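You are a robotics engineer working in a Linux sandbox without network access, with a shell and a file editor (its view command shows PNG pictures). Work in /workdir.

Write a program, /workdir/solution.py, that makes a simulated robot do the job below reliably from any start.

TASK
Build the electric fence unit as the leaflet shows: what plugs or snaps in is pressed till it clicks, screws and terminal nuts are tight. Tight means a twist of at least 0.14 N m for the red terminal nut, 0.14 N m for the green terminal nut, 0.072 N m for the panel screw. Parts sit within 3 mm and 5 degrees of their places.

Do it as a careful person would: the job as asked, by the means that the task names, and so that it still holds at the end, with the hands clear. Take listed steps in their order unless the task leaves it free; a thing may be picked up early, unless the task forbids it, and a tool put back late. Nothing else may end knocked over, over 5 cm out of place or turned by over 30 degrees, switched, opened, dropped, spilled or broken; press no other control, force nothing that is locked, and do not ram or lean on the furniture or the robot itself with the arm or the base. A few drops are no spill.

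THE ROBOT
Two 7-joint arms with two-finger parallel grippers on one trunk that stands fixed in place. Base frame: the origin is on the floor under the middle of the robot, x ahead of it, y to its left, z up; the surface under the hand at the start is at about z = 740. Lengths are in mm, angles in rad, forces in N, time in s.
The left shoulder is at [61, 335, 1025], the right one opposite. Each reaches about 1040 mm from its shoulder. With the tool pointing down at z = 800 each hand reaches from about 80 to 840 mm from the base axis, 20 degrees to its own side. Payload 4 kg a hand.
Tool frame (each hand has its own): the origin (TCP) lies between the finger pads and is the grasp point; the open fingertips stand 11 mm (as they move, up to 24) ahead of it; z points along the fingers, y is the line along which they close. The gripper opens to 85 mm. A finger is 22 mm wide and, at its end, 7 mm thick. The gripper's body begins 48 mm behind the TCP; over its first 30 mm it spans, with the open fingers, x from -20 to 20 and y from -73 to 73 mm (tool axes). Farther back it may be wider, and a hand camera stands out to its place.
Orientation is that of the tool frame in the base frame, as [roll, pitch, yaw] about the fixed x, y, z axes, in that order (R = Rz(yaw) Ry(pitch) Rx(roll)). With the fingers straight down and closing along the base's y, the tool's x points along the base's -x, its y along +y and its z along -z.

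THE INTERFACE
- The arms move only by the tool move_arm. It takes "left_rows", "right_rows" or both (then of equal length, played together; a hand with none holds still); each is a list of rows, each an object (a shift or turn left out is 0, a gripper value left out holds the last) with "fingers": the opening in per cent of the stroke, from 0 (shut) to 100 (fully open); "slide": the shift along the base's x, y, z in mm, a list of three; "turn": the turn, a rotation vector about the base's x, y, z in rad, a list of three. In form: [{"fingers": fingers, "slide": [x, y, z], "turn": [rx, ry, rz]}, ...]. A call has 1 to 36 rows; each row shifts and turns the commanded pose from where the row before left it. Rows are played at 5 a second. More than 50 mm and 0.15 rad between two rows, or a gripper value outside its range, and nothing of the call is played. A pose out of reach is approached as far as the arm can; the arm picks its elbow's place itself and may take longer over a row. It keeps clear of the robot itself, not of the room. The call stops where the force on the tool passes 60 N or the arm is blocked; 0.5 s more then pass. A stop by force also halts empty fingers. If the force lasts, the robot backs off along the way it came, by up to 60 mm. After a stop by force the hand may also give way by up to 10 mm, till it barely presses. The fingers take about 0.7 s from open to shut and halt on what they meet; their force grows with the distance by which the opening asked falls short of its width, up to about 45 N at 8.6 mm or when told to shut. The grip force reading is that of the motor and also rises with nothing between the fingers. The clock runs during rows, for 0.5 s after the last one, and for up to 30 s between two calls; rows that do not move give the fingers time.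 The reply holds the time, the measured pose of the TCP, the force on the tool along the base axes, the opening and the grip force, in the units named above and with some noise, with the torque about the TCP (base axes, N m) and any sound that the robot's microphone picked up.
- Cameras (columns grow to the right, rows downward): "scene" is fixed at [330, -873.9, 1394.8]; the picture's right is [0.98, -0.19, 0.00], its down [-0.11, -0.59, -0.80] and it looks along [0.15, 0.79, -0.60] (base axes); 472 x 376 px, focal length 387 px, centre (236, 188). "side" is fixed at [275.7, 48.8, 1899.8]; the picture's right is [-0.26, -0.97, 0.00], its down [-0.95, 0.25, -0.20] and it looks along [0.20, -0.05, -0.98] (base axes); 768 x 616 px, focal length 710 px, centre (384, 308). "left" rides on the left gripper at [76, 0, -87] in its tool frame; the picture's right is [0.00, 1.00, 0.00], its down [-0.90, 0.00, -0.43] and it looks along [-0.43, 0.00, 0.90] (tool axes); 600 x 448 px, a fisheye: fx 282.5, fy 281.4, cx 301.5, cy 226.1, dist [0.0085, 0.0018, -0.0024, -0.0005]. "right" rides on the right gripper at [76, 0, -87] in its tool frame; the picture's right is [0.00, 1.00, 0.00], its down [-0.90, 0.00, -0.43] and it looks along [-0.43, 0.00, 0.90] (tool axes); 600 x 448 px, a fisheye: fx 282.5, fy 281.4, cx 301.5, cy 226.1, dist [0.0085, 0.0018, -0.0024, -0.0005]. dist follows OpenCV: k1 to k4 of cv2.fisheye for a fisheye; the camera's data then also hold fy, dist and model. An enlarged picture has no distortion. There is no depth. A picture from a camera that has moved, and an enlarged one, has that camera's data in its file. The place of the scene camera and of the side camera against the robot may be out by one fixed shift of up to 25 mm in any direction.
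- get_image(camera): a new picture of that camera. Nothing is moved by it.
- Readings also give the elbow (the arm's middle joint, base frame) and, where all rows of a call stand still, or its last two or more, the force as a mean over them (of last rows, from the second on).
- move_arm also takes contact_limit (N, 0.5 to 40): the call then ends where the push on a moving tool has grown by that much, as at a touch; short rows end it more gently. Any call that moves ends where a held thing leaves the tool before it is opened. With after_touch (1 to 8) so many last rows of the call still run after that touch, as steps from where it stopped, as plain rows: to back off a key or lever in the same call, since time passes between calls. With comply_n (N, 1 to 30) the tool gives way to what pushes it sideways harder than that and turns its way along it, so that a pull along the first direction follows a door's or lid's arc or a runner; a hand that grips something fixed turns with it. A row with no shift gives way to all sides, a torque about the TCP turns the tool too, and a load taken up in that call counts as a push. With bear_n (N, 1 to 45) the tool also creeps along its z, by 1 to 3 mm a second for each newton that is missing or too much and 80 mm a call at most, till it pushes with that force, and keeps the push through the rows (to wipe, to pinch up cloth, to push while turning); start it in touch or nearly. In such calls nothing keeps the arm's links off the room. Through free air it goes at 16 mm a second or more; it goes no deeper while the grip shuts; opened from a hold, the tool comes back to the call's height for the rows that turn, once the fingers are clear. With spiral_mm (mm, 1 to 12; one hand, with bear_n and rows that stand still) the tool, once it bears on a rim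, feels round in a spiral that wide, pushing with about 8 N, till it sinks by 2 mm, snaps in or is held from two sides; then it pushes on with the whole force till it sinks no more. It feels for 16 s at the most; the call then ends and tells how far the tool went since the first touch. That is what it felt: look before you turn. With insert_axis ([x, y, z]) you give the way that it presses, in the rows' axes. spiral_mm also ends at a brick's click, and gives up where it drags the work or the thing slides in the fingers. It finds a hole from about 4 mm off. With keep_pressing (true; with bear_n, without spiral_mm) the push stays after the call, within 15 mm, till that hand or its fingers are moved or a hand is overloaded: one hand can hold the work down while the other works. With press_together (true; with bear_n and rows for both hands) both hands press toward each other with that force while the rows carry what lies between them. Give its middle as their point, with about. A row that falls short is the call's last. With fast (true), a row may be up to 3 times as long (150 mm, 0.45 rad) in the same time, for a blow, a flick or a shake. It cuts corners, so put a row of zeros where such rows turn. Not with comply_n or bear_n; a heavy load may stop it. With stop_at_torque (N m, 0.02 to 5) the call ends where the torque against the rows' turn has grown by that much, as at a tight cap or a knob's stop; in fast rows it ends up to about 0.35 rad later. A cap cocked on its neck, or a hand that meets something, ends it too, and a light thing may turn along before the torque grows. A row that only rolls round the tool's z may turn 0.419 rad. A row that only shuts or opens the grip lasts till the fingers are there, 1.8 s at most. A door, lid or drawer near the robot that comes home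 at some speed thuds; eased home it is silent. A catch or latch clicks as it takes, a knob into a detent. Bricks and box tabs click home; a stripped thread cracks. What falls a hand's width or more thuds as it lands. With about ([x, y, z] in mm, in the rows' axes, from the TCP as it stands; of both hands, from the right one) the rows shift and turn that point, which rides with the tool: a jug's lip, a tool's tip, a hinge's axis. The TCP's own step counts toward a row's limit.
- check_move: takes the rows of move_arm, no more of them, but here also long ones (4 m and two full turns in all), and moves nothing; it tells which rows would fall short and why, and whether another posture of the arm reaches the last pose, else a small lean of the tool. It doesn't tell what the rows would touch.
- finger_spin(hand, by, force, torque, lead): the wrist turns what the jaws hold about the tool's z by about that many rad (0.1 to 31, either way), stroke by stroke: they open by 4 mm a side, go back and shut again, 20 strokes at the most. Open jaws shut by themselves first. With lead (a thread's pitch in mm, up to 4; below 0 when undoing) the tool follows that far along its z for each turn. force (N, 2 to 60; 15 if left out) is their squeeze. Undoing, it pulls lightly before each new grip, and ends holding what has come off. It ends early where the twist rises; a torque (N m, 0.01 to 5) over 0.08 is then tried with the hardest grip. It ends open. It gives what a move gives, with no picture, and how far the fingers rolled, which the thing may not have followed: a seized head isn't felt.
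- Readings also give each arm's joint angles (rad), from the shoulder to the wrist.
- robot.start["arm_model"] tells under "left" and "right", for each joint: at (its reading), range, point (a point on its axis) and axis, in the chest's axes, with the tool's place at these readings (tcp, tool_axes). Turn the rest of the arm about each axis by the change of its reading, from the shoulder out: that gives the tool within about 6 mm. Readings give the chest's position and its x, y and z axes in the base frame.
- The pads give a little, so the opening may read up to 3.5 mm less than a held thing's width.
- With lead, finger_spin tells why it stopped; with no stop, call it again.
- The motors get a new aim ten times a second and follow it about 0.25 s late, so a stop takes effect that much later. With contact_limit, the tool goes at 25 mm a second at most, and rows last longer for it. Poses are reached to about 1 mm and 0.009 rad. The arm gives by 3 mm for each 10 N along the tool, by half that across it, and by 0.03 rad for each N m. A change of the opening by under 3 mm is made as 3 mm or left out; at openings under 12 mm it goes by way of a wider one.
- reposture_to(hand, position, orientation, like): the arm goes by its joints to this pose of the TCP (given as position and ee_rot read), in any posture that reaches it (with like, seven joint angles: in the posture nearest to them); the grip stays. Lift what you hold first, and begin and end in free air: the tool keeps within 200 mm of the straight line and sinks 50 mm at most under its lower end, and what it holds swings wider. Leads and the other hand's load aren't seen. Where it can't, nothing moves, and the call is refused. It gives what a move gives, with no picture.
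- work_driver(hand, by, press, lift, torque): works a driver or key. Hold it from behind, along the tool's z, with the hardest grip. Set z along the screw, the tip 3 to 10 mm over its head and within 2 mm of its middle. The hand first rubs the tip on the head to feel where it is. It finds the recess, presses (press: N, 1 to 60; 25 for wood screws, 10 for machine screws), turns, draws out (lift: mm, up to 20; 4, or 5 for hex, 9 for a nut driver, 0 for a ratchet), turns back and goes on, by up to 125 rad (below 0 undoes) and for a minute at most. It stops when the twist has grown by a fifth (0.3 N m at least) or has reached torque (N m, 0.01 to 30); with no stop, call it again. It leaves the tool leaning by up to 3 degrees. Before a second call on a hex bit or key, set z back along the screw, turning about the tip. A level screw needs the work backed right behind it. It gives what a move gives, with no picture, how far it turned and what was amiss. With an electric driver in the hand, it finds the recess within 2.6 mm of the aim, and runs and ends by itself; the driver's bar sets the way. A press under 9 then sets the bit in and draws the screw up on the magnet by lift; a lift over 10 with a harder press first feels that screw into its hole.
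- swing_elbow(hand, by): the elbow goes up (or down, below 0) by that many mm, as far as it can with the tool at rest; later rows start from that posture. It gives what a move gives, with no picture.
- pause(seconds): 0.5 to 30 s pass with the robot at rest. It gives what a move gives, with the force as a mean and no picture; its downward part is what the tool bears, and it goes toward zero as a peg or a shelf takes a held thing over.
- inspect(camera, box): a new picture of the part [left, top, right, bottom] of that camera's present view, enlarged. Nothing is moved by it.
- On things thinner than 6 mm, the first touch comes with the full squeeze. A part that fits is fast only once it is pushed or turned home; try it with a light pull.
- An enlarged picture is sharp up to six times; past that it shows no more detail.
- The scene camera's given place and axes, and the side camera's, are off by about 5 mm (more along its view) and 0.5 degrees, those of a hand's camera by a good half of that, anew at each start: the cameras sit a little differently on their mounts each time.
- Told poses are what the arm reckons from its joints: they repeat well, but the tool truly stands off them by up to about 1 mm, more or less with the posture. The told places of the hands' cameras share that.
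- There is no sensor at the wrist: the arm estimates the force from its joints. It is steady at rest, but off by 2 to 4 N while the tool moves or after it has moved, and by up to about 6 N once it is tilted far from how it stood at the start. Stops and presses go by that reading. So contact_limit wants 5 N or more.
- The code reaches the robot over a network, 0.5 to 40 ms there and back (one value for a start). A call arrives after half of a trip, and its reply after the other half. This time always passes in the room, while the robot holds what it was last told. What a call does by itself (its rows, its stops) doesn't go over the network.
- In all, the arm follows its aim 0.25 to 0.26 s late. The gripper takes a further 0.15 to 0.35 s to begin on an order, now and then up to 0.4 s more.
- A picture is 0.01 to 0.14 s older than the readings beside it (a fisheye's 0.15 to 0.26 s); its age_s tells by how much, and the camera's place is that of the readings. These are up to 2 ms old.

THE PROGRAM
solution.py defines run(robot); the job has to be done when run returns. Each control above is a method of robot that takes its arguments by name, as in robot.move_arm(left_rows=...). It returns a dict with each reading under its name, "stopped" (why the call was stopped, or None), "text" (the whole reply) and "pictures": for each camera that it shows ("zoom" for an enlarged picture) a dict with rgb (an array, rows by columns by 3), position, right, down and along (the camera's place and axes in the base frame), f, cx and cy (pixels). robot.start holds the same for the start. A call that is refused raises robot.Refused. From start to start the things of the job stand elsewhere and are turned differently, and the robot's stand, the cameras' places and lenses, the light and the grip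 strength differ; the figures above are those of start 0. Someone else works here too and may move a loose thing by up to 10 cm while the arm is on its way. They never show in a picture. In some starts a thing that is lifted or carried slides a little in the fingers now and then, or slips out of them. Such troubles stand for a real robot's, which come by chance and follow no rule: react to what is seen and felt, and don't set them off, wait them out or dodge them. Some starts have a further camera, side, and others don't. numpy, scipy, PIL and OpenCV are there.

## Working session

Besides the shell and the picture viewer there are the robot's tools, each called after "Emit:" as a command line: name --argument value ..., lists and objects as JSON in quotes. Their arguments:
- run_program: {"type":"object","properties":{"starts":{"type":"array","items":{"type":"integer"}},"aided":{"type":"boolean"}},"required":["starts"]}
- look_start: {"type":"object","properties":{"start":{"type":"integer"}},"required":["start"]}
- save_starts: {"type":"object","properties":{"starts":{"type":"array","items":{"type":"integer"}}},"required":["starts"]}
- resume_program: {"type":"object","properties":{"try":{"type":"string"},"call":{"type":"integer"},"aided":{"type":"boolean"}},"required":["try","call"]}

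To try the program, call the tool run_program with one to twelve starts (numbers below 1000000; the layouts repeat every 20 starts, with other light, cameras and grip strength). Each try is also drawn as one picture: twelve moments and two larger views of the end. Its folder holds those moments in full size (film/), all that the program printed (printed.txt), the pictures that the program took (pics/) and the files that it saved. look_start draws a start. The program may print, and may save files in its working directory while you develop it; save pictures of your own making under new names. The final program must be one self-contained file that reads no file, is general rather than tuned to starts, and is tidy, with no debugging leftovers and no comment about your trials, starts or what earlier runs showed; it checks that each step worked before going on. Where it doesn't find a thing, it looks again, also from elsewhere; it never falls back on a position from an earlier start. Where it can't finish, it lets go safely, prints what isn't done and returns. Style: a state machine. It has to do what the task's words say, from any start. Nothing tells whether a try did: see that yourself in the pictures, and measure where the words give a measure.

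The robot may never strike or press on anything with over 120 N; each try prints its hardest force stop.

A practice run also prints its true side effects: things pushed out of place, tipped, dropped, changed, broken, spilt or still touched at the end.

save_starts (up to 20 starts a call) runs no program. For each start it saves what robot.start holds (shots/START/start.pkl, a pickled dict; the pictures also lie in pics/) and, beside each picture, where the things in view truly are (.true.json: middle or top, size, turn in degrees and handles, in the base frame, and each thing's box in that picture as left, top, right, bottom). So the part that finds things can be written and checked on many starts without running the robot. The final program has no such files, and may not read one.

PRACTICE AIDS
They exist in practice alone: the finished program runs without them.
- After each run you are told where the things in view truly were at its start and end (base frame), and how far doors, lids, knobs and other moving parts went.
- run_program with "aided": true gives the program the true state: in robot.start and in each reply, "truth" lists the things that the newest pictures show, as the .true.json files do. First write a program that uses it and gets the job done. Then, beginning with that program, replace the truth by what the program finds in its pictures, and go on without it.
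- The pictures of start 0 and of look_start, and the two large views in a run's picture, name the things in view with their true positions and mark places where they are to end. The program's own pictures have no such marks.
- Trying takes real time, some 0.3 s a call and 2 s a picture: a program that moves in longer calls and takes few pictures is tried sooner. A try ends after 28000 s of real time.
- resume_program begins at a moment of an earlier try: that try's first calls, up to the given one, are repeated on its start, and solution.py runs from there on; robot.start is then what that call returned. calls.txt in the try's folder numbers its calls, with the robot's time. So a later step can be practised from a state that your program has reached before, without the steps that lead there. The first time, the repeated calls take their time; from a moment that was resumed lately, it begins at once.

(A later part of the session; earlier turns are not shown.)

```bash
cd /workdir && f() { grep -v "^      ~" runs/029_start$1/log.txt | grep -v "stock\|  rest \|calibrated\|   holds\|== \(carry\|align\|secure\|release\|take\|insert\|recover\|approach\|prepare\|sight\|verify\)\|parent\|taken$\| 0\.[0-2][0-9]* doubt" | awk -v t=$2 '$1>=t' | cut -c1-130 | sed 's/  */ /g; s/\[real.*//' ; }; echo 74; f 74 1090; echo 104; f 104 1094 | head -24; echo 107; f 107 0
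```

```text
74
1090 verify relay [-0.13 0.33 0. ] [-0.22 0.32 -0.36] 0.87
1090 == choose yellow fuse 
1094 sight [0.28 0.42 0.49] -1.7 lean 0 0.93
1094 plan right direct cost 0.8 grasp 0.0 19 lean [0.29 0.08 0. ] [-0. -0. 0.]
1098 hover [-0.7 0.26 -0.19] 0.5 0.99
1110 DROP yellow fuse [-121.54 -161.89 103.19] table
1110 SETBACK dropped
1114 == search yellow fuse
1114 TRUTH (array([-592.16, -384.37, -737. ]), [99.0, -435.0, 3.0], 139.0, 90)
1122 sighting yellow fuse [ 500.5 -389.88 759.38] 0 0.31 doubt 0.0 
1122 == choose yellow fuse 
1125 sight [-0.7 4.56 0.01] -1.3 lean 0 0.02
1125 SETBACK the yellow fuse is not where it was thought to be
1128 == search yellow fuse
1135 == survey yellow fuse
1177 sighting yellow fuse [482.94 36.59 750.53] 180 -0.03 doubt 0.2 
1177 sighting yellow fuse [484.19 123.55 749.9 ] 70 -0.04 doubt 0.2 
1177 sighting yellow fuse [498.05 113.98 750.55] 180 -0.09 doubt 0.2 
1177 sighting yellow fuse [482.38 109.76 742.67] 90 -0.13 doubt 0.2 
1177 sighting yellow fuse [628.82 429.71 750.5 ] 180 -0.19 doubt 0.2 
1177 sighting yellow fuse [505.75 41.74 750.49] 180 -0.2 doubt 0.2 
1177 sighting yellow fuse [632.33 447.86 759.5 ] 0 -0.2 doubt 0.2 
1177 sighting yellow fuse [626.66 477.74 749.85] 70 -0.2 doubt 0.2 
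1177 sighting yellow fuse [456.36 426.97 749.5 ] 90 -0.2 doubt 0.2 
1177 sighting yellow fuse [477.39 469.39 749.85] 70 -0.2 doubt 0.2 
1177 sighting yellow fuse [541.08 471.75 749.5 ] 90 -0.2 doubt 0.2 
1177 sighting yellow fuse [516.72 480.86 749.85] 70 -0.2 doubt 0.2 
1177 sighting yellow fuse [518.28 504.67 749.5 ] 90 -0.2 doubt 0.2 
1177 sighting yellow fuse [485.02 424.35 749.5 ] 90 -0.2 doubt 0.2 
1177 sighting yellow fuse [585.95 431.3 750.5 ] 180 -0.2 doubt 0.2 
1177 == choose yellow fuse 
1177 == survey yellow fuse
1231 sighting yellow fuse [ 499.07 -409.36 759.39] 0 0.31 doubt 0.0 
1231 sighting yellow fuse [484.26 35.94 749.74] 70 -0.02 doubt 0.2 
1231 sighting yellow fuse [485.02 115.82 742.73] 90 -0.02 doubt 0.2 
1231 sighting yellow fuse [485.12 115.8 742.69] 90 -0.03 doubt 0.2 
1231 sighting yellow fuse [504.58 40.49 750.57] 180 -0.09 doubt 0.2 
1231 sighting yellow fuse [484.88 106.36 749.48] 90 -0.12 doubt 0.2 
1231 sighting yellow fuse [997.43 411.11 749.86] 70 -0.13 doubt 0.2 
1231 sighting yellow fuse [655.01 469.62 749.85] 70 -0.2 doubt 0.2 
1231 sighting yellow fuse [626.23 458.65 749.5 ] 90 -0.2 doubt 0.2 
1231 sighting yellow fuse [624.97 429.58 749.85] 70 -0.2 doubt 0.2 
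1231 sighting yellow fuse [552.41 460.17 759.5 ] 0 -0.2 doubt 0.2 
1231 sighting yellow fuse [524.09 480.6 750.5 ] 180 -0.2 doubt 0.2 
1231 sighting yellow fuse [881.3 452.54 749.5 ] 90 -0.2 doubt 0.2 
1231 sighting yellow fuse [505.47 491.84 750.5 ] 180 -0.2 doubt 0.2 
1231 sighting yellow fuse [507.25 469.65 749.85] 70 -0.2 doubt 0.2 
1231 == choose yellow fuse 
1260 sight [-2.43 11.19 -4.48] -170.7 lean 70 0.33
1260 SETBACK no hand can take the yellow fuse to its seat
1268 == search yellow fuse
1276 == survey yellow fuse
1318 sighting yellow fuse [498.79 118.01 749.43] 90 -0.01 doubt 0.2 
1318 sighting yellow fuse [491.8 119.25 742.57] 90 -0.05 doubt 0.2 
1318 sighting yellow fuse [483.25 111.92 749.77] 70 -0.05 doubt 0.2 
1318 sighting yellow fuse [488.34 116.55 742.29] 90 -0.07 doubt 0.2 
1318 sighting yellow fuse [629.2 436.72 749.5 ] 90 -0.2 doubt 0.2 
1318 == choose yellow fuse 
1318 == survey yellow fuse
1376 sighting yellow fuse [ 593.94 -645.51 749.86] 70 -0.02 doubt 0.2 
1376 sighting yellow fuse [487.48 111.09 742.43] 90 -0.06 doubt 0.2 
1376 sighting yellow fuse [487.1 109.87 742.53] 90 -0.07 doubt 0.2 
1376 sighting yellow fuse [571.69 422.47 749.85] 70 -0.16 doubt 0.2 
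1376 sighting yellow fuse [887.39 443.62 750.51] 180 -0.17 doubt 0.2 
1376 sighting yellow fuse [640.81 436.22 749.5 ] 90 -0.2 doubt 0.2 
1376 sighting yellow fuse [656.82 476.99 749.5 ] 90 -0.2 doubt 0.2 
1376 sighting yellow fuse [609.98 428.03 749.85] 70 -0.2 doubt 0.2 
1376 sighting yellow fuse [604.38 516.02 749.85] 70 -0.2 doubt 0.2 
1376 sighting yellow fuse [482.06 467.09 749.5 ] 90 -0.2 doubt 0.2 
1376 sighting yellow fuse [435.06 477.71 749.85] 70 -0.2 doubt 0.2 
1376 == choose yellow fuse 
104
1094 sight [ 0.53 -0. -0.06] -1.8 lean 90 0.83
1094 plan right via [468.21 328.21] tilt 123 cost 9.3 grasp 4.0 5.0 lean [0.78 0.18 0. ] [ 23.47 -23.47 0. ]
1109 hover [-0.09 0.07 0. ] 0.9 0.43
1126 in hand [-0.03 0.59 -0.05] raw -0.3 [ 0.43 -0.83 0.12] 0.45 0.46
1133 touch -2.6 True
1154 sight [ 4.92 4.03 -17.97] 0.4 lean 90 0.78
1154 plan left via [468.21 315.79] tilt 123 cost 4.6 grasp 1.0 5.0 lean [-0.3 -0.13 0. ] [-23.47 -23.47 0. ]
1166 hover [ 0.25 0.34 -0.59] -0.8 0.84
1177 in hand [ 0.52 0.2 -0.37] raw -2.2 [0.29 0.24 0.04] 0.66 0.43
1182 touch -3.0 True
1198 sight [ 4.89 -4.65 -18.85] -0.8 lean 90 0.86
1198 plan left via [468.21 315.79] tilt 123 cost 4.6 grasp 1.0 5.0 lean [ 0.16 -0.13 0. ] [-23.47 -23.47 0. ]
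1213 hover [ 0.17 -0.36 0.53] 0.4 0.82
1224 in hand [-0.1 0.15 -0.24] raw -1.3 [0.45 0.51 0.12] 0.68 0.51
1229 touch -3.4 True
1244 sight [ 5.08 -6.29 -18.5 ] -1.9 lean 90 0.86
1244 plan left via [468.21 315.79] tilt 123 cost 4.6 grasp 1.0 5.0 lean [0.19 0.04 0. ] [-23.47 -23.47 0. ]
1259 hover [ 0.16 -0.15 0.44] 0.8 0.83
1271 in hand [-0.22 0.11 -0.23] raw -1.7 [0.27 0.15 0.11] 0.67 0.12
1278 touch -3.6 True
1294 sight [ 5.67 -5.68 -18.74] -1.1 lean 90 0.79
1294 plan left via [468.21 315.79] tilt 123 cost 4.6 grasp 1.0 5.0 lean [ 0.39 -0.14 0. ] [-23.47 -23.47 0. ]
1308 hover [ 0.31 -0.3 -0.09] 0.4 0.81
1319 in hand [-0.36 0.11 -0.32] raw -2.0 [ 0.43 0.44 -0.37] 0.66 0.5
107
0 == locate transformer
12 housing (array([ 771.31, -579.91, 741.84]), -179.7478576901199) 0.506578947368421
12 == calibrate transformer
29 SETBACK the right camera's views of the housing differ by 5.7 mm
29 == locate transformer
38 housing (array([ 771.94, -582.53, 740.72]), -179.6611642725618) 0.5394736842105263
38 == calibrate transformer
56 SETBACK the right camera's views of the housing differ by 2.6 mm
56 == locate transformer
64 housing (array([ 771.95, -582.33, 740.56]), -179.6409297774064) 0.5460526315789473
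64 == calibrate transformer
81 SETBACK the right camera's views of the housing differ by 5.8 mm
81 == locate transformer
89 housing (array([540.4 , 148.66, 745.47]), -0.3427070155315923) 0.5567567567567567
89 == calibrate transformer
127 == survey transformer
171 == choose transformer 
171 MODE T2
200 sight [-0.05 -0.92 0.01] 0.0 lean 0 0.85
200 plan left direct cost 0.5 grasp 0.0 16 lean [-0.07 0.27 0. ] [ 0. -0. 0.]
210 hover [0.01 1.45 0.07] -0.0 0.73
229 in hand [-0.44 0.18 0.21] raw 0.2 [-0.13 0.26 0.03] 0.88 0.87
238 touch -0.0 False
239 pressed 0 -0.0 0 [ 1.18 -0.26 -0.01]
244 verify panel [ 0.25 -0.55 -0.41] [0.02 0.1 0.05] 0.92
244 == choose screw 
246 sight [ 0.03 -0.82 0.14] 0.0 lean 0 0.81
246 plan left direct cost 0.3 grasp 0.0 9 lean [0.01 0. 0. ] [-0.04 0.01 0. ]
249 hover [ 0.07 -0.31 -0.1 ] -0.0 0.83
264 DROP screw [ -1.57 -137.78 138.87] table
264 SETBACK dropped
268 == search screw
268 TRUTH (array([ 1.38, -148.6 , 7.74]), [541.0, 1.0, 748.0], 177.0, 0)
274 sighting screw [540.79 0.96 748.04] 0 0.79 doubt 0.0 
274 sighting screw [397.14 59.7 743.83] 79 0.44 doubt 0.0 
274 sighting screw [397.46 59.92 743.88] 79 0.43 doubt 0.0 
274 == choose screw 
284 sight [ 0.13 -0.06 -0.68] 0.0 lean 0 0.62
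284 plan left direct cost 1.3 grasp 0.0 9 lean [6.12 0.15 0. ] [1.51 5.81 0. ]
287 hover [-0.14 0.17 0.05] 0.0 0.7
303 in hand [ 0.5 0.06 -0.13] raw 0.7 [0.21 0.42 0.09] 0.99 0.17
311 touch 0.0 True
312 pressed 0 0.0 0 [-0.42 0.42 0.01]
315 == tighten screw
317 verify screw [-2.53 1.06 0. ] [ 0.04 0.08 -0. ] 0.95
317 == choose screw 
323 sight [ 0.31 -1.16 0.28] 0.0 lean 0 0.79
323 plan right direct cost 0.3 grasp 0.0 9 lean [-0.01 0.01 0. ] [-0. 0. 0.]
326 hover [ 0.2 0.36 -0.21] 0.0 0.79
336 DROP screw [ -18.13 -219.92 85.29] table
336 SETBACK dropped
341 == search screw
341 TRUTH (array([ -12.49, -220.13, 3. ]), [528.0, -71.0, 743.0], 145.0, 78)
347 sighting screw [526.6 -70.12 743.69] 79 0.64 doubt 0.0 
347 sighting screw [397.57 60.06 743.81] 79 0.47 doubt 0.0 
347 sighting screw [397.79 61.08 743.84] 79 0.44 doubt 0.0 
347 == choose screw 
360 sight [ 0.36 0.01 -0.37] 2.0 lean 78 0.51
371 plan left via [542. 374.14] tilt 79 cost 5.1 grasp 3.1 9.2 lean [-6.7 5.12 0. ] [-9.23 -0. 0. ]
375 hover [ 0.68 -0.69 -0.04] -0.4 0.64
397 in hand [-0.04 0.47 -0.15] raw 1.0 [ 0.51 -0.07 0.6 ] 0.98 0.2
403 touch -0.7 True
420 sight [-0.42 -0.8 -0.88] -1.6 lean 80 0.55
420 plan left via [542. 374.14] tilt 79 cost 4.9 grasp 3.1 9.2 lean [-9.72 0.24 0. ] [-9.23 -0. 0. ]
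428 hover [0.73 0.69 0.51] 3.1 0.54
438 in hand [-0.4 -0.41 0.27] raw 1.1 [ 3.1 0.21 -1.82] 0.96 0.24
444 touch -1.0 True
461 sight [-0.09 -1.99 -0.22] 0.5 lean 79 0.47
461 plan left via [542. 382.] tilt 0 cost 13.7 grasp 4.2 9.2 lean [-43.67 -0.31 0. ] [ -0. -35. 0.]
467 hover [ 0.85 1.43 -0.17] -0.3 0.68
480 in hand [0.7 0.16 0.02] raw 0.0 [ 0.31 -0.71 -0.39] 0.93 0.78
484 touch 0.4 False
500 sight [-0.15 -0.23 -0.34] 0.0 lean 0 0.6
500 plan left direct cost 0.2 grasp 0.0 9 lean [-0.08 -0.01 0. ] [0. 0. 0.]
506 hover [ 0.7 -0.6 0.06] 0.0 0.81
521 in hand [ 0.08 -0.11 0.04] raw 1.5 [-0.06 1.11 0.16] 0.96 0.16
529 touch -0.6 True
530 pressed 0 -0.6 0 [-0.04 0.02 -0.56]
533 == tighten screw
535 verify screw [-2.27 1.5 0. ] [0.01 0.02 0. ] 1.0
535 == choose knob 
537 sight [ 0.66 -0.67 0.22] 0.0 lean 0 0.96
537 plan left direct cost 1.0 grasp 0.0 22.2 lean [-0.14 -0.06 0. ] [0. 0. 0.]
543 hover [-1. 0.46 -0.67] -0.0 0.75
558 DROP knob [122.89 32.58 138.83] table
558 SETBACK dropped
562 == search knob
562 TRUTH None
572 sighting knob [651.76 219.01 747.72] 0 0.79 doubt 0.0 
572 == choose knob 
582 sight [ 0.4 -0.12 -0.25] -0.0 lean 0 0.72
582 plan left direct cost 1.5 grasp 1.2 22.2 lean [0.08 0.1 0. ] [0. 0. 0.]
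588 hover [0.39 0.21 0.5 ] 0.0 0.97
603 in hand [ 0.08 -0.07 0.06] raw 0.4 [ 0.04 -0.19 0.35] 0.93 0.93
612 touch 0.8 False
614 pressed 0 -0.5 1 [-0.19 -0.34 -0.48]
619 verify knob [ 0.13 -0.21 0. ] [-0.29 -0.09 0. ] 0.87
619 == choose lamp 
621 sight [-0.09 -0.93 -1.15] -0.0 lean 0 0.9
621 plan left direct cost 0.9 grasp 0.8 15 lean [0.02 0.07 0. ] [0. 0. 0.]
624 hover [ 0.36 0.51 -0.3 ] -0.0 0.89
634 DROP lamp [-131.86 -130.17 107.53] table
634 SETBACK dropped
638 == search lamp
638 TRUTH None
644 sighting lamp [339.68 7.12 749.07] 100 0.7 doubt 0.0 
644 == choose lamp 
659 sight [ 0.06 -0.49 -1.05] -1.7 lean 99 0.69
659 cannot follow left 18.7
659 cannot follow left 17.9
659 cannot follow left 17.6
659 cannot follow left 17.5
659 cannot follow left 18.7
659 cannot follow left 17.7
659 cannot follow left 18.0
659 cannot follow left 17.5
659 cannot follow left 18.8
659 cannot follow left 17.6
659 cannot follow left 17.7
659 cannot follow left 17.5
680 cannot follow right 18.6
682 cannot follow left 19.1
682 cannot follow left 17.8
683 cannot follow right 17.9
687 cannot follow left 18.8
687 cannot follow left 17.5
687 cannot follow left 17.6
687 cannot follow left 18.0
691 cannot follow right 18.8
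693 cannot follow left 19.2
694 cannot follow right 17.5
695 cannot follow left 17.9
695 cannot follow left 18.7
695 cannot follow left 17.9
695 cannot follow left 17.6
695 cannot follow left 17.5
695 cannot follow left 18.7
695 cannot follow left 17.7
695 cannot follow left 18.0
695 cannot follow left 17.5
695 cannot follow left 18.8
695 cannot follow left 17.6
695 cannot follow left 17.7
695 cannot follow left 18.2
711 cannot follow right 18.6
712 cannot follow left 19.1
712 cannot follow left 17.8
713 cannot follow right 17.9
717 cannot follow left 18.8
717 cannot follow left 17.5
717 cannot follow left 17.6
717 cannot follow left 18.0
722 cannot follow right 18.8
723 cannot follow left 19.2
724 cannot follow right 17.5
725 cannot follow left 17.9
725 cannot follow left 18.7
725 cannot follow left 17.9
725 cannot follow left 17.6
725 cannot follow left 17.5
725 cannot follow left 18.7
725 cannot follow left 17.7
725 cannot follow left 18.0
725 cannot follow left 17.5
725 cannot follow left 18.8
725 cannot follow left 17.6
725 cannot follow left 17.7
725 cannot follow left 18.2
741 cannot follow right 18.6
742 cannot follow left 19.1
742 cannot follow left 17.8
744 cannot follow right 17.9
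748 cannot follow left 18.8
748 cannot follow left 17.5
748 cannot follow left 17.6
748 cannot follow left 18.0
752 cannot follow right 18.8
753 cannot follow left 19.2
755 cannot follow right 17.5
756 cannot follow left 17.9
756 SETBACK no hand can take the lamp to its seat
759 == search lamp
768 sighting lamp [339.41 6.88 748.73] 100 0.74 doubt 0.0 
768 == survey lamp
810 == choose lamp 
829 sight [-0.01 0.03 -0.31] 0.4 lean 99 0.71
843 cannot follow left 18.6
843 cannot follow left 17.8
843 cannot follow left 17.5
843 cannot follow left 17.4
843 cannot follow left 18.6
843 cannot follow left 17.5
843 cannot follow left 17.9
843 cannot follow left 17.4
843 cannot follow left 18.6
843 cannot follow left 17.4
843 cannot follow left 17.6
843 cannot follow left 17.4
853 plan right via [ 462. -298.] tilt 0 cost 18.5 grasp 2.0 15 lean [ 2.49 -58.66 0. ] [-40. -0. 0.]
864 SETBACK the right hand was stopped: out of reach
867 == search lamp
884 sighting lamp [339.6 7.2 749.4] 100 0.74 doubt 0.0 
884 == choose lamp 
898 sight [-0.08 -0.06 -0.99] -0.6 lean 99 0.75
911 cannot follow left 18.7
911 cannot follow left 17.9
911 cannot follow left 17.7
911 cannot follow left 17.5
911 cannot follow left 18.8
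911 cannot follow left 17.7
911 cannot follow left 18.1
911 cannot follow left 17.5
911 cannot follow left 18.8
911 cannot follow left 17.6
911 cannot follow left 17.7
911 cannot follow left 17.5
921 cannot follow right 18.6
923 cannot follow left 19.2
923 cannot follow left 17.8
924 cannot follow right 17.9
928 cannot follow left 18.8
928 cannot follow left 17.5
928 cannot follow left 17.7
928 cannot follow left 18.1
928 cannot follow left 18.9
928 cannot follow left 17.5
928 cannot follow left 17.7
928 cannot follow left 18.3
928 cannot follow left 18.7
928 cannot follow left 17.9
928 cannot follow left 17.7
928 cannot follow left 17.5
928 cannot follow left 18.8
928 cannot follow left 17.7
928 cannot follow left 18.1
928 cannot follow left 17.5
928 cannot follow left 18.8
928 cannot follow left 17.6
928 cannot follow left 17.7
928 cannot follow left 18.2
946 cannot follow right 18.6
947 cannot follow left 19.2
947 cannot follow left 17.8
948 cannot follow right 17.9
952 cannot follow left 18.8
952 cannot follow left 17.5
952 cannot follow left 17.7
952 cannot follow left 18.1
952 cannot follow left 18.9
952 cannot follow left 17.5
952 cannot follow left 17.7
952 cannot follow left 18.3
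952 cannot follow left 18.7
952 cannot follow left 17.9
952 cannot follow left 17.7
952 cannot follow left 17.5
952 cannot follow left 18.8
952 cannot follow left 17.7
952 cannot follow left 18.1
952 cannot follow left 17.5
952 cannot follow left 18.8
952 cannot follow left 17.6
952 cannot follow left 17.7
952 cannot follow left 18.2
970 cannot follow right 18.6
971 cannot follow left 19.2
971 cannot follow left 17.8
972 cannot follow right 17.9
976 cannot follow left 18.8
976 cannot follow left 17.5
976 cannot follow left 17.7
976 cannot follow left 18.1
976 cannot follow left 18.9
976 cannot follow left 17.5
976 cannot follow left 17.7
976 cannot follow left 18.3
985 cannot follow right 18.7
985 cannot follow right 17.6
985 cannot follow right 17.6
985 cannot follow right 17.8
989 cannot follow left 18.7
989 cannot follow left 17.9
989 cannot follow left 17.7
989 cannot follow left 17.5
993 cannot follow right 18.7
993 cannot follow right 17.6
993 cannot follow right 17.6
993 cannot follow right 17.8
998 cannot follow left 18.8
998 cannot follow left 17.7
998 cannot follow left 18.1
998 cannot follow left 17.5
1002 cannot follow right 18.6
1002 cannot follow right 17.6
1002 cannot follow right 17.7
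1002 cannot follow right 17.8
1002 cannot follow right 18.8
1002 cannot follow right 17.6
1002 cannot follow right 17.6
1002 cannot follow right 17.9
1002 SETBACK no hand can take the lamp to its seat
1008 == search lamp
1017 sighting lamp [339.6 7.15 748.91] 100 0.75 doubt 0.0 
1017 == survey lamp
1055 == choose lamp 
1075 sight [ 0.3 -0.31 -0.99] -1.3 lean 99 0.77
1075 cannot follow left 18.6
1075 cannot follow left 17.8
1075 cannot follow left 17.5
1075 cannot follow left 17.4
1075 cannot follow left 18.6
1075 cannot follow left 17.5
1075 cannot follow left 17.9
1075 cannot follow left 17.4
1075 cannot follow left 18.7
1075 cannot follow left 17.4
1075 cannot follow left 17.6
1075 cannot follow left 17.4
1095 cannot follow right 18.5
1096 cannot follow left 19.0
1096 cannot follow left 17.6
1097 cannot follow right 17.7
1101 cannot follow left 18.7
1101 cannot follow left 17.4
1101 cannot follow left 17.5
1101 cannot follow left 17.9
1101 cannot follow left 18.7
1101 cannot follow left 17.4
1101 cannot follow left 17.6
1101 cannot follow left 18.1
1101 cannot follow left 18.6
1101 cannot follow left 17.8
1101 cannot follow left 17.5
1101 cannot follow left 17.4
1101 cannot follow left 18.6
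1101 cannot follow left 17.5
1101 cannot follow left 17.9
1101 cannot follow left 17.4
1101 cannot follow left 18.7
1101 cannot follow left 17.4
1101 cannot follow left 17.6
1101 cannot follow left 18.1
1120 cannot follow right 18.5
1121 cannot follow left 19.0
1121 cannot follow left 17.6
1123 cannot follow right 17.7
1126 cannot follow left 18.7
1126 cannot follow left 17.4
1126 cannot follow left 17.5
1126 cannot follow left 17.9
1126 cannot follow left 18.7
1126 cannot follow left 17.4
1126 cannot follow left 17.6
1126 cannot follow left 18.1
1126 cannot follow left 18.6
1126 cannot follow left 17.8
1126 cannot follow left 17.5
1126 cannot follow left 17.4
1126 cannot follow left 18.6
1126 cannot follow left 17.5
1126 cannot follow left 17.9
1126 cannot follow left 17.4
1126 cannot follow left 18.7
1126 cannot follow left 17.4
1126 cannot follow left 17.6
1126 cannot follow left 18.1
1146 cannot follow right 18.5
1147 cannot follow left 19.0
1147 cannot follow left 17.6
1148 cannot follow right 17.7
1152 cannot follow left 18.7
1152 cannot follow left 17.4
1152 cannot follow left 17.5
1152 cannot follow left 17.9
1152 cannot follow left 18.7
1152 cannot follow left 17.4
1152 cannot follow left 17.6
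1152 cannot follow left 18.1
1165 cannot follow right 18.6
1165 cannot follow right 17.4
1165 cannot follow right 17.5
1165 cannot follow right 17.7
1165 cannot follow right 18.6
1165 cannot follow right 17.5
1165 cannot follow right 17.5
1165 cannot follow right 17.8
1178 cannot follow left 18.6
1178 cannot follow left 17.8
1178 cannot follow left 17.5
1178 cannot follow left 17.4
1178 cannot follow left 18.6
1178 cannot follow left 17.5
1178 cannot follow left 17.9
1178 cannot follow left 17.4
1191 cannot follow right 18.5
1191 cannot follow right 17.4
1191 cannot follow right 17.5
1191 cannot follow right 17.6
1191 cannot follow right 18.6
1191 cannot follow right 17.5
1191 cannot follow right 17.5
1191 cannot follow right 17.8
1191 SETBACK no hand can take the lamp to its seat
1191 == stop lamp
1191 SKIPPED lamp
1191 == choose black rocker 
1203 sight [ 0.1 -0.06 -1.03] -0.6 lean 0 0.91
1203 plan right direct cost 0.8 grasp 0.0 24 lean [0.08 0.11 0. ] [-0. -0. 0.]
1207 hover [-0.04 -0.18 1.32] 0.2 0.96
1220 DROP black rocker [ -47.27 -253.34 129. ] table
1220 SETBACK dropped
1224 == search black rocker
1224 TRUTH (array([ -71.79, -240.81, 8. ]), [469.0, -92.0, 748.0], 31.0, 79)
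1231 sighting black rocker [468.62 -91.92 748.61] 80 0.83 doubt 0.0 
1231 == choose black rocker 
1245 sight [ 0.17 -0.09 -0.64] -0.2 lean 80 0.87
1267 plan left via [542. 382.] tilt 0 cost 15.7 grasp 2.3 24.0 lean [-12.66 21.05 0. ] [-55. 0. 0.]
1271 hover [ 0.25 -0.14 -0.5 ] 0.6 0.92
1292 in hand [-0. 0.19 -0.06] raw 0.0 [-0.48 -0.08 -0.48] 0.88 0.88
1298 touch 0.2 True
1317 sight [ 0.43 0.16 -0.56] -0.2 lean 0 0.89
1317 plan left direct cost 0.4 grasp 0.0 24 lean [ 0.1 -0.05 0. ] [0. 0. 0.]
1325 hover [-0.01 0.75 -0.05] 0.2 0.97
1341 in hand [0.33 0.21 0.09] raw 0.2 [ 0.08 -0.2 -0.11] 0.83 0.83
1346 touch 1.9 False
1348 pressed 0 1.6 0 [ 0.47 -0.46 1.65]
1349 pressed 28 0.7 1 [ 0.17 -0.16 0.75]
1355 verify black rocker [0.06 0.21 0. ] [ 0.1 -0.06 -0.06] 0.96
1355 == choose black rocker 
```

```bash
cd /workdir && f() { grep -v "^      ~" runs/029_start$1/log.txt | grep -v "stock\|  rest \|calibrated\|   holds\|== \(carry\|align\|secure\|release\|take\|insert\|recover\|approach\|prepare\|sight\|verify\)\|parent\|taken$\| 0\.[0-2][0-9]* doubt" | awk -v t=$2 '$1>=t' | cut -c1-130 | sed 's/  */ /g; s/\[real.*//' ; }; echo 119; f 119 180; for s in 100 103 105 82 66 72; do echo "== $s"; grep -h "DROP\|TRUTH\|SETBACK [^d]" runs/029_start$s/log.txt | cut -c1-120| sed 's/  */ /g'; done
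```

```text
119
183 == search green nut
183 TRUTH None
189 sighting green nut [ 708.62 -107.49 752.52] 89 0.69 doubt 0.0 
189 == choose green nut 
202 sight [ 1.02 0.39 -1.59] 0.8 lean 85 0.84
202 plan right via [ 662. -228.5] tilt 90 cost 2.4 grasp 1.0 26.0 lean [ 4.33 -2.23 0. ] [-0. -0. 0.]
210 hover [ 0.76 -0.27 0.04] 0.5 0.85
221 in hand [ 0.47 -0.31 0.31] raw 0.6 [-0.32 0.11 -0.41] 0.91 0.91
225 touch -1.1 True
242 sight [-0.17 -0.61 -1.92] -0.6 lean 85 0.86
249 plan left direct cost 13.6 grasp 0.8 25.8 lean [-55.02 1.42 0. ] [-28.9 -7.85 0. ]
254 hover [ 1.55 -1.23 0.34] 0.5 0.85
271 in hand [ 0.26 0.79 -0.85] raw -1.0 [ 0.87 -0.6 -0.55] 0.77 0.77
276 touch -0.8 True
278 pressed 0 -0.8 0 [-0.12 0.29 -0.82]
281 == tighten green nut
283 verify green nut [-0.21 -1.49 0. ] [ 0.51 0.39 -0. ] 0.47
283 == choose lamp 
287 sight [ 0.91 -0.77 -1.48] -0.0 lean 0 0.91
287 plan left direct cost 0.9 grasp 0.0 15 lean [0.01 0.07 0. ] [0. 0. 0.]
290 hover [-0.09 -0.23 0.24] -0.0 0.77
299 DROP lamp [ -27.74 -208.63 64.23] table
299 SETBACK dropped
303 == search lamp
303 TRUTH (array([ -16.09, -215.21, 9. ]), [625.0, -65.0, 749.0], -96.0, 98)
309 sighting lamp [626.25 -64.15 752.01] 135 0.54 doubt 0.0 
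309 == choose lamp 
324 sight [ -4.09 0.66 -10.18] 2.1 lean 99 0.71
324 plan left via [573.48 390.52] tilt 75 cost 12.2 grasp 2.3 18.1 lean [ -9.48 -24.24 0. ] [-35.62 -35.62 0. ]
335 hover [0.34 0.05 0. ] 0.2 0.77
353 in hand [0.05 0.17 0.09] raw 0.6 [-0.41 -0.1 0.28] 0.79 0.79
358 touch -0.5 False
373 sight [ 1.41 -0.82 5.29] -6.0 lean 98 0.57
373 plan left via [582. 369.95] tilt 75 cost 4.1 grasp 1.8 18.1 lean [6.86 5.02 0. ] [15.38 -0. 0. ]
386 hover [-0.36 -1.89 -1.21] 4.2 0.6
398 in hand [-0.81 -0.6 -0.09] raw -1.0 [ 7.81 -0.35 -0.3 ] 0.72 0.72
404 touch -0.0 False
420 sight [0.66 1.73 5.43] 4.5 lean 98 0.6
420 plan left via [582. 382.] tilt 0 cost 17.0 grasp 2.6 18.1 lean [-42.75 -3.03 0. ] [-27.5 -47.63 0. ]
429 hover [ 0.07 -1.29 -0.36] -0.5 0.44
443 in hand [ 0.8 -0.71 0.12] raw 0.1 [-3.66 -6.32 0.26] 0.88 0.87
447 touch -1.4 True
463 sight [ 0.13 0.17 -0.13] -0.0 lean 0 0.8
463 plan left direct cost 0.4 grasp 0.0 15 lean [0.13 0.11 0. ] [0. 0. 0.]
472 hover [ 0.16 0.07 -1.36] 0.0 0.9
484 in hand [ 0.6 0.03 -0.33] raw -1.4 [ 0.26 -0.67 -1.39] 0.9 0.9
489 touch 12.5 False
491 pressed 0 10.7 0 [ 3.6 -1.42 10.67]
491 == withdraw lamp
493 in hand [-0.9 0.22 0.03] raw -1.0 [ 3.03 9.08 -0.2 ] 0.65 0.53
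497 touch 12.6 False
498 pressed 0 10.5 0 [ 3.34 -2.38 10.54]
512 pressed 2.5 1.0 0 [ 3.84 -2.88 1.04]
514 pressed 28 -0.4 1 [ 3.54 -2.58 -0.36]
519 verify lamp [ 0.03 0.49 -0. ] [-0.05 -0.1 0. ] 0.88
519 == choose black rocker 
521 sight [ 1.9 -0.2 -0.33] 0.2 lean 0 0.83
521 plan left direct cost 0.8 grasp 0.5 18 lean [0. 0.06 0. ] [-0. 0. 0.]
524 hidden 0.4
534 DROP black rocker [-109.82 -75.62 117.74] table
534 SETBACK dropped
538 == search black rocker
538 TRUTH (array([-143.35, -175.74, 12. ]), [499.0, -28.0, 752.0], 75.0, 78)
545 sighting black rocker [502.58 -28.49 751.33] 79 0.49 doubt 0.0 
545 == choose black rocker 
559 sight [-25.64 6.23 -0.65] 177.5 lean 78 0.77
570 plan right via [582. 382.] tilt 0 cost 12.3 grasp 0.5 18 lean [10.03 36.76 0. ] [ 28.28 -28.28 0. ]
574 hover [-0. 0.55 0.76] 0.2 0.92
590 in hand [-0.13 -0.84 -0.09] raw -0.3 [-0.09 0.36 0.83] 0.98 0.98
594 touch 0.7 True
616 sight [ 0.07 0.64 -0.46] -0.1 lean 0 0.9
616 plan left direct cost 0.4 grasp 0.0 24 lean [ 0.2 -0.08 0. ] [0. 0. 0.]
627 hover [-0.07 -0.75 -0.16] 0.1 0.94
637 in hand [-0.48 -0.03 -0.14] raw -0.4 [-0.18 0.21 0.02] 0.92 0.53
644 touch 1.9 False
646 pressed 0 0.6 1 [-0.03 -0.04 0.65]
651 verify black rocker [-0.06 0.33 0. ] [0.29 0.33 0.15] 0.81
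651 == choose screw 
659 sight [0.52 0.16 0.09] 0.0 lean 0 0.79
659 plan right direct cost 0.8 grasp 0.0 9 lean [-0.02 0.02 0. ] [-0. 0. 0.]
662 hover [ 0.26 -0.62 0. ] 0.0 0.75
670 DROP screw [-188.13 -434.26 39.57] table
670 SETBACK dropped
674 == search screw
674 TRUTH (array([-188.66, -433.35, 8. ]), [456.0, -285.0, 748.0], 101.0, 0)
680 sighting screw [ 455.64 -284.6 747.94] 0 0.71 doubt 0.0 
680 == choose screw 
693 sight [ 0.3 0.34 -0.17] 0.0 lean 0 0.76
693 plan right direct cost 0.8 grasp 0.0 9 lean [0.1 0.09 0. ] [-0. 0. 0.]
699 hover [ 0.78 -0.42 0.21] -0.0 0.79
713 in hand [ 0.16 -0.61 0.08] raw 0.7 [-0.59 0.59 -0.07] 0.96 0.2
721 touch 0.1 False
722 pressed 0 0.1 0 [-0.22 0.82 0.12]
725 == tighten screw
727 verify screw [-2.62 -0.6 0. ] [-0.07 0.07 -0. ] 0.96
727 == choose red nut 
729 sight [ 0.56 0.07 -0.2 ] -0.0 lean 0 0.93
729 plan right direct cost 4.2 grasp 0.0 25.8 lean [ 5.23 -19.29 0. ] [ 10.21 -17.2 0. ]
732 hover [ 0.57 -1.01 -0.08] -0.0 0.94
744 DROP red nut [ 104.92 -263.49 136.61] table
744 SETBACK dropped
748 == search red nut
748 TRUTH None
754 sighting red nut [744.39 -98.1 750.61] 0 0.79 doubt 0.0 
754 == choose red nut 
767 sight [-0.01 0.44 -0.65] 0.0 lean 0 0.78
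767 plan right direct cost 4.2 grasp 0.0 25.8 lean [ 5.34 -19.44 0. ] [ 10.21 -17.2 0. ]
775 hover [ 1.23 -0.92 -0.18] -0.0 0.92
790 in hand [ 0.37 -0.27 0.06] raw 0.2 [-0.34 0.02 0.7 ] 0.91 0.72
795 touch -0.6 True
796 pressed 0 -0.7 0 [-0.06 0.48 -0.71]
799 == tighten red nut
800 verify red nut [-1.55 -0.37 0. ] [-0.22 0.05 0. ] 0.39
800 == choose red rocker 
804 sight [0.14 0.45 0. ] -0.3 lean 0 0.74
804 plan right via [422. 22.] tilt 0 cost 0.6 grasp 0.0 24 lean [-0.05 -0.07 0. ] [0. 0. 0.]
809 hover [-0.52 -0.06 0.36] -0.1 0.95
822 DROP red rocker [-143.23 -268.17 74.53] table
822 SETBACK dropped
826 == search red rocker
826 TRUTH (array([-121.83, -285.17, 12. ]), [521.0, -137.0, 752.0], -164.0, 78)
833 sighting red rocker [ 519.83 -136.05 751.44] 79 0.76 doubt 0.0 
833 == choose red rocker 
848 sight [ 0.13 -0.48 -0.62] 1.0 lean 78 0.79
858 plan left via [582. 370.36] tilt 79 cost 4.7 grasp 1.0 18.0 lean [-11.23 -3.28 0. ] [10.87 -0. 0. ]
862 hover [ 0.87 -0.02 -1.16] -0.5 0.79
883 in hand [0.22 0.77 0.26] raw 1.4 [-0.95 -0.73 0.31] 0.81 0.81
887 touch -0.7 False
904 sight [ 0.12 -0.21 -0.75] -1.0 lean 78 0.84
904 plan left via [582. 382.] tilt 0 cost 9.8 grasp 0.5 18 lean [-38.06 0.6 0. ] [ 28.28 -28.28 0. ]
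914 hover [ 0.24 -0.79 -0.12] 0.5 0.88
927 in hand [-0.21 0.59 0.21] raw 1.1 [-0.23 0.51 0.24] 0.97 0.94
934 touch -0.3 False
950 sight [-0.23 0.3 -0.48] -0.1 lean 0 0.9
950 plan left direct cost 0.4 grasp 0.0 24 lean [ 0.24 -0.17 0. ] [0. 0. 0.]
960 hover [-0.06 -0.57 0.37] -0.1 0.91
971 in hand [ 0.48 -0.13 -0.03] raw -0.1 [0.02 0.06 0.02] 0.85 0.85
979 touch 2.1 False
981 pressed 0 1.7 0 [ 0.69 -0.2 1.73]
982 pressed 28 0.7 1 [ 0.39 -0. 0.73]
987 verify red rocker [0.01 0.25 0. ] [0.25 0.05 0.03] 0.95
987 == choose knob 
990 sight [ 1.39 -0.45 0.38] 0.0 lean 0 0.96
990 plan left direct cost 0.5 grasp 0.0 22.2 lean [-0.01 -0.05 0. ] [0. 0. 0.]
992 hover [-0.36 -0.81 -0.72] -0.0 0.84
1006 DROP knob [ -73.69 -150.56 114.63] table
1006 SETBACK dropped
1010 == search knob
1010 TRUTH None
1017 sighting knob [590.64 2.36 748.1 ] 0 0.7 doubt 0.0 
1017 == choose knob 
1025 sight [-0.06 0.06 -0.82] -0.0 lean 0 0.67
1025 plan left direct cost 1.8 grasp 1.2 22.2 lean [ 0.03 -0.36 0. ] [0. 0. 0.]
1029 hover [-0.12 -1.24 1.12] 0.0 0.86
1035 SETBACK the fingers shut to 0.0 mm on the knob
1039 == search knob
1046 sighting knob [552.13 -56.55 748.04] 0 0.83 doubt 0.0 
1046 == survey knob
1083 == choose knob 
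1102 sight [-1.39 0.87 -0.21] -0.0 lean 0 0.62
1102 plan right direct cost 0.9 grasp 0.0 22.2 lean [ 0.15 -0.13 0. ] [-0. 0. 0.]
1108 hover [ 0.88 -0.24 0.06] -0.0 0.83
1120 in hand [ 0.72 -0.54 -0.14] raw -0.4 [ 0.1 0. -0.14] 0.96 0.41
1128 touch 1.0 True
1130 pressed 0 -0.9 1 [ 0.85 0.38 -0.9 ]
1135 verify knob [0.08 0.3 0. ] [ 0.29 -0.01 0. ] 0.79
1135 == choose black rocker 
1137 sight [-0.16 0.76 0.09] 0.8 lean 0 0.83
1141 plan left direct cost 1.9 grasp 1.6 24 lean [ 0. -0.05 0. ] [0. 0. 0.]
1145 hover [ 1.35 -0.05 -0.47] -0.2 0.81
1158 DROP black rocker [-202.86 -162.32 122.56] table
1158 SETBACK dropped
1162 == search black rocker
1162 TRUTH (array([-787.58, 1083.67, -728. ]), [-158.0, 1226.0, 12.0], -92.0, 78)
1168 == survey black rocker
1206 sighting black rocker [607.68 806.55 751.47] 79 0.31 doubt 0.0 
1206 sighting black rocker [ 625.37 -400.1 751.98] 180 -0.05 doubt 0.2 
1206 sighting black rocker [ 453.61 -391.66 748.57] 79 -0.11 doubt 0.2 
1206 sighting black rocker [ 457.35 -388.06 748.51] 79 -0.11 doubt 0.2 
1206 sighting black rocker [956.16 53.35 751.97] 180 -0.11 doubt 0.2 
1206 == choose black rocker 
1219 sight [ 0.03 0.6 -0.49] -0.1 lean 0 0.82
1222 plan left direct cost 2.8 grasp 0.8 24 lean [-2.14 -5.7 0. ] [-6. -0.06 0. ]
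1227 hover [ 0.76 -0.41 -0.22] -0.2 0.95
1242 in hand [-2.33 -0.28 3.27] raw 3.4 [ 0.42 -0.24 0.33] 0.23 0.13
1242 SETBACK the black rocker is not seen in the fingers
1243 == put_back black rocker
1278 sight [-1.17 2.45 0.31] -178.9 lean 0 0.87
1286 plan left direct cost 2.8 grasp 0.8 24 lean [-1.9 -5.69 0. ] [-6. -0.06 0. ]
1291 hover [ 1.07 -0.67 -0.79] -0.4 0.93
1308 in hand [0.14 1.32 3.69] raw 2.9 [ 1.93 -0.06 -3.28] 0.44 0.51
1313 touch 20.4 False
1313 == withdraw black rocker
1315 in hand [-0.29 -4.9 -2.72] raw -2.7 [-11.77 1.34 -0.42] 0.39 0.61
1318 touch 16.5 False
1318 == withdraw black rocker
1320 in hand [-0.26 0.34 -0.34] raw -1.5 [0.86 1.83 0.17] 0.65 0.43
1324 touch 16.2 False
1324 == withdraw black rocker
1325 in hand [-0.27 0.67 -0.53] raw -2.5 [1.69 1.75 0.6 ] 0.72 0.72
1330 touch 15.0 False
1331 pressed 0 14.9 0 [ 0.11 0.12 14.89]
1350 pressed 2.5 3.3 0 [-3.69 -0.68 3.29]
1352 pressed 28 3.2 0 [-3.59 -0.68 3.19]
1354 pressed 36 3.1 0 [-3.49 -0.78 3.09]
1354 == withdraw black rocker
1355 SETBACK the black rocker does not go into its seat
1356 == put_back black rocker
1392 sight [0.56 0.37 0. ] 179.9 lean 1 0.8
1402 plan left direct cost 3.3 grasp 0.8 24 lean [-1.68 -5.25 0. ] [6. 0.03 0. ]
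1409 hover [ 1.04 -0.1 -0.2 ] 0.2 0.96
1424 in hand [ 0.25 -1.04 -0.65] raw -1.4 [0.96 0.59 0.31] 0.88 0.87
1430 touch 3.0 False
1432 pressed 0 3.0 0 [ 0.6 -0.97 2.98]
1434 pressed 28 2.9 0 [ 0.7 -0.97 2.88]
1435 pressed 36 2.5 1 [ 0.1 -0.87 2.48]
1441 verify black rocker [-0.11 0.34 0. ] [0.29 0.36 0.87] 0.81
1441 == choose display 
== 100
192 DROP red nut [ 50.02 -29.64 132.81] over
195 TRUTH None
224 DROP black rocker [-52.79 32.96 111.84] over
228 TRUTH (array([-51.87, 2.51, 94.96]), [539.0, -47.0, 835.0], -56.0, 79)
274 DROP knob [-53.88 -46.03 127.79] over
278 TRUTH None
314 DROP screw [ -0.78 -108.76 111.71] over
318 TRUTH (array([ 3.95, -105.57, 89.8 ]), [595.0, -155.0, 830.0], 72.0, 67)
360 DROP black rocker [-40.03 -57.19 128.65] over
364 TRUTH (array([ -35.05, -110.51, 94.82]), [556.0, -160.0, 835.0], -107.0, 79)
410 DROP lamp [-52.66 -95.68 112.38] over
414 TRUTH None
445 DROP green nut [ 49.45 -85.15 132.49] over
449 TRUTH None
482 DROP screw [ 0.96 -68.85 136.87] over
486 TRUTH (array([ -20.04, -102.54, 94.82]), [571.0, -152.0, 835.0], 179.0, 21)
537 DROP black rocker [-52.24 61.64 126.83] over
541 TRUTH (array([-46.78, 60.51, 95.02]), [544.0, 11.0, 835.0], -159.0, 79)
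587 DROP display [-27.83 -22.87 140.71] over
591 TRUTH (array([-28.93, -34.53, 99.9 ]), [562.0, -84.0, 840.0], 108.0, 75)
637 DROP red rocker [-52.66 91. 138.14] over
641 TRUTH (array([-53.73, 90.52, 95.06]), [537.0, 41.0, 835.0], 114.0, 82)
== 103
12 SETBACK the right hand was stopped: out of reach
207 DROP green nut [ 47.87 -85.95 129.38] over
211 TRUTH None
250 DROP red rocker [-53.46 94.12 138.13] over
254 TRUTH (array([-24.17, 62.76, 94.91]), [516.0, 13.0, 835.0], 93.0, 79)
305 DROP black rocker [-52.21 2.26 112.24] over
309 TRUTH (array([-51.95, -1.34, 94.89]), [488.0, -51.0, 835.0], -90.0, 20)
352 SETBACK the fingers shut to 0.0 mm on the knob
407 DROP knob [-49.6 -45.02 127.35] over
411 TRUTH None
443 DROP black rocker [-46.73 -52.02 128.08] over
447 TRUTH (array([ -5.61, -103.18, 98.87]), [534.0, -153.0, 839.0], 57.0, 180)
491 DROP screw [ -0.22 -107.46 112.04] over
494 TRUTH (array([ -3.48, -140.15, 7.86]), [536.0, -190.0, 748.0], -52.0, 180)
524 DROP display [ 28.2 -103.99 127.38] over
529 TRUTH (array([ 26.69, -189.05, 9.85]), [566.0, -239.0, 750.0], -80.0, 180)
570 DROP black rocker [-50.43 33.04 123.85] over
574 TRUTH (array([-52.05, 27.66, 92.9 ]), [488.0, -22.0, 833.0], 90.0, 49)
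624 DROP red nut [ 49.61 -28.39 131.16] over
628 TRUTH None
658 DROP screw [ -0.34 107.71 111.76] over
662 TRUTH (array([-18.26, 88.78, 89.92]), [522.0, 39.0, 830.0], -78.0, 78)
708 DROP lamp [-54. -92.7 111.73] over
712 TRUTH (array([-46.62, -99.32, 94.87]), [493.0, -149.0, 835.0], -153.0, 48)
== 105
147 DROP transformer [ 39.28 -72.24 121.29] over
151 TRUTH (array([ 37.51, -55.54, 50.9 ]), [578.0, -55.0, 791.0], 97.0, 90)
205 DROP capacitor [ 51.17 -30.37 120.5 ] over
209 TRUTH (array([ 29.51, -56.53, 90.9 ]), [570.0, -56.0, 831.0], 99.0, 90)
258 DROP battery [ 35.67 79.28 122.41] over
263 TRUTH (array([57.65, 40.43, 60.9 ]), [598.0, 41.0, 801.0], 32.0, 90)
312 DROP board [-41.59 37.45 106.97] over
316 TRUTH (array([-43.36, 35.58, 49.9 ]), [497.0, 36.0, 790.0], -88.0, 8)
369 DROP siren [-40.93 -69.04 109.76] over
373 TRUTH (array([ -9.47, -38.47, 33.9 ]), [531.0, -38.0, 774.0], 4.0, 102)
428 DROP panel [ 4.61 75.62 124.34] over
470 SETBACK the panel is not seen in the fingers
511 SETBACK the panel is not seen in the fingers
552 SETBACK the hand was stopped over the panel's seat: stopped in row 1 (left hand): the force on the tool changed by a
589 SETBACK the left hand was stopped: stopped in row 3 (left hand): the held thing left the tool; the commanded pose is
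== 82
231 DROP battery [ 38.79 67.51 123.48] over
235 TRUTH (array([39.86, 68.91, 37. ]), [680.0, 119.0, 777.0], 90.0, 0)
276 DROP board [-48.8 62.38 110.98] over
280 TRUTH (array([-64.02, 106.25, 100. ]), [576.0, 156.0, 840.0], -75.0, 0)
335 DROP siren [-24.67 -93.22 113.04] over
340 TRUTH (array([-40.61, -72.83, 38. ]), [600.0, -23.0, 778.0], 37.0, 126)
391 DROP panel [ -1.7 -0.38 123.58] over
395 TRUTH (array([-0.12, 0.05, 94.31]), [641.0, 50.0, 834.0], -90.0, 0)
== 66
204 SETBACK the fingers met something beside the battery
248 SETBACK the left hand was stopped: stopped in row 4 (left hand): the held thing left the tool; the commanded pose is
422 DROP siren [-40.09 -67.41 112.85] over
426 TRUTH (array([-42.91, -80.58, 42. ]), [647.0, -30.0, 782.0], -80.0, 0)
473 DROP relay [-19.49 -44.14 107.46] over
477 TRUTH (array([ -3.91, -76.63, 23. ]), [686.0, -26.0, 763.0], -103.0, 39)
520 DROP red fuse [-53.81 -11.1 107.91] over
524 TRUTH (array([-53.86, -32.57, 13. ]), [636.0, 18.0, 753.0], -15.0, 90)
566 DROP yellow fuse [-81.32 -84.56 102.53] over
570 TRUTH (array([-244.71, 86.67, -737. ]), [445.0, 137.0, 3.0], -105.0, 90)
612 DROP panel [ 1.37 -0.99 124.5 ] over
616 TRUTH (array([ 0.01, -0.93, 94.27]), [690.0, 50.0, 834.0], -90.0, 0)
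== 72
366 DROP red fuse [-40.51 13.5 99.18] over
370 TRUTH (array([-41.99, 20.69, 40. ]), [598.0, 121.0, 780.0], 90.0, 138)
420 DROP yellow fuse [-39.57 -6.85 103.14] over
423 TRUTH (array([-48.99, -34.31, 13. ]), [591.0, 66.0, 753.0], -86.0, 90)
477 DROP panel [ 15.91 177.5 123.89] over
481 TRUTH (array([ 12.41, 222.16, 67.27]), [652.0, 322.0, 807.0], -96.0, 20)
```

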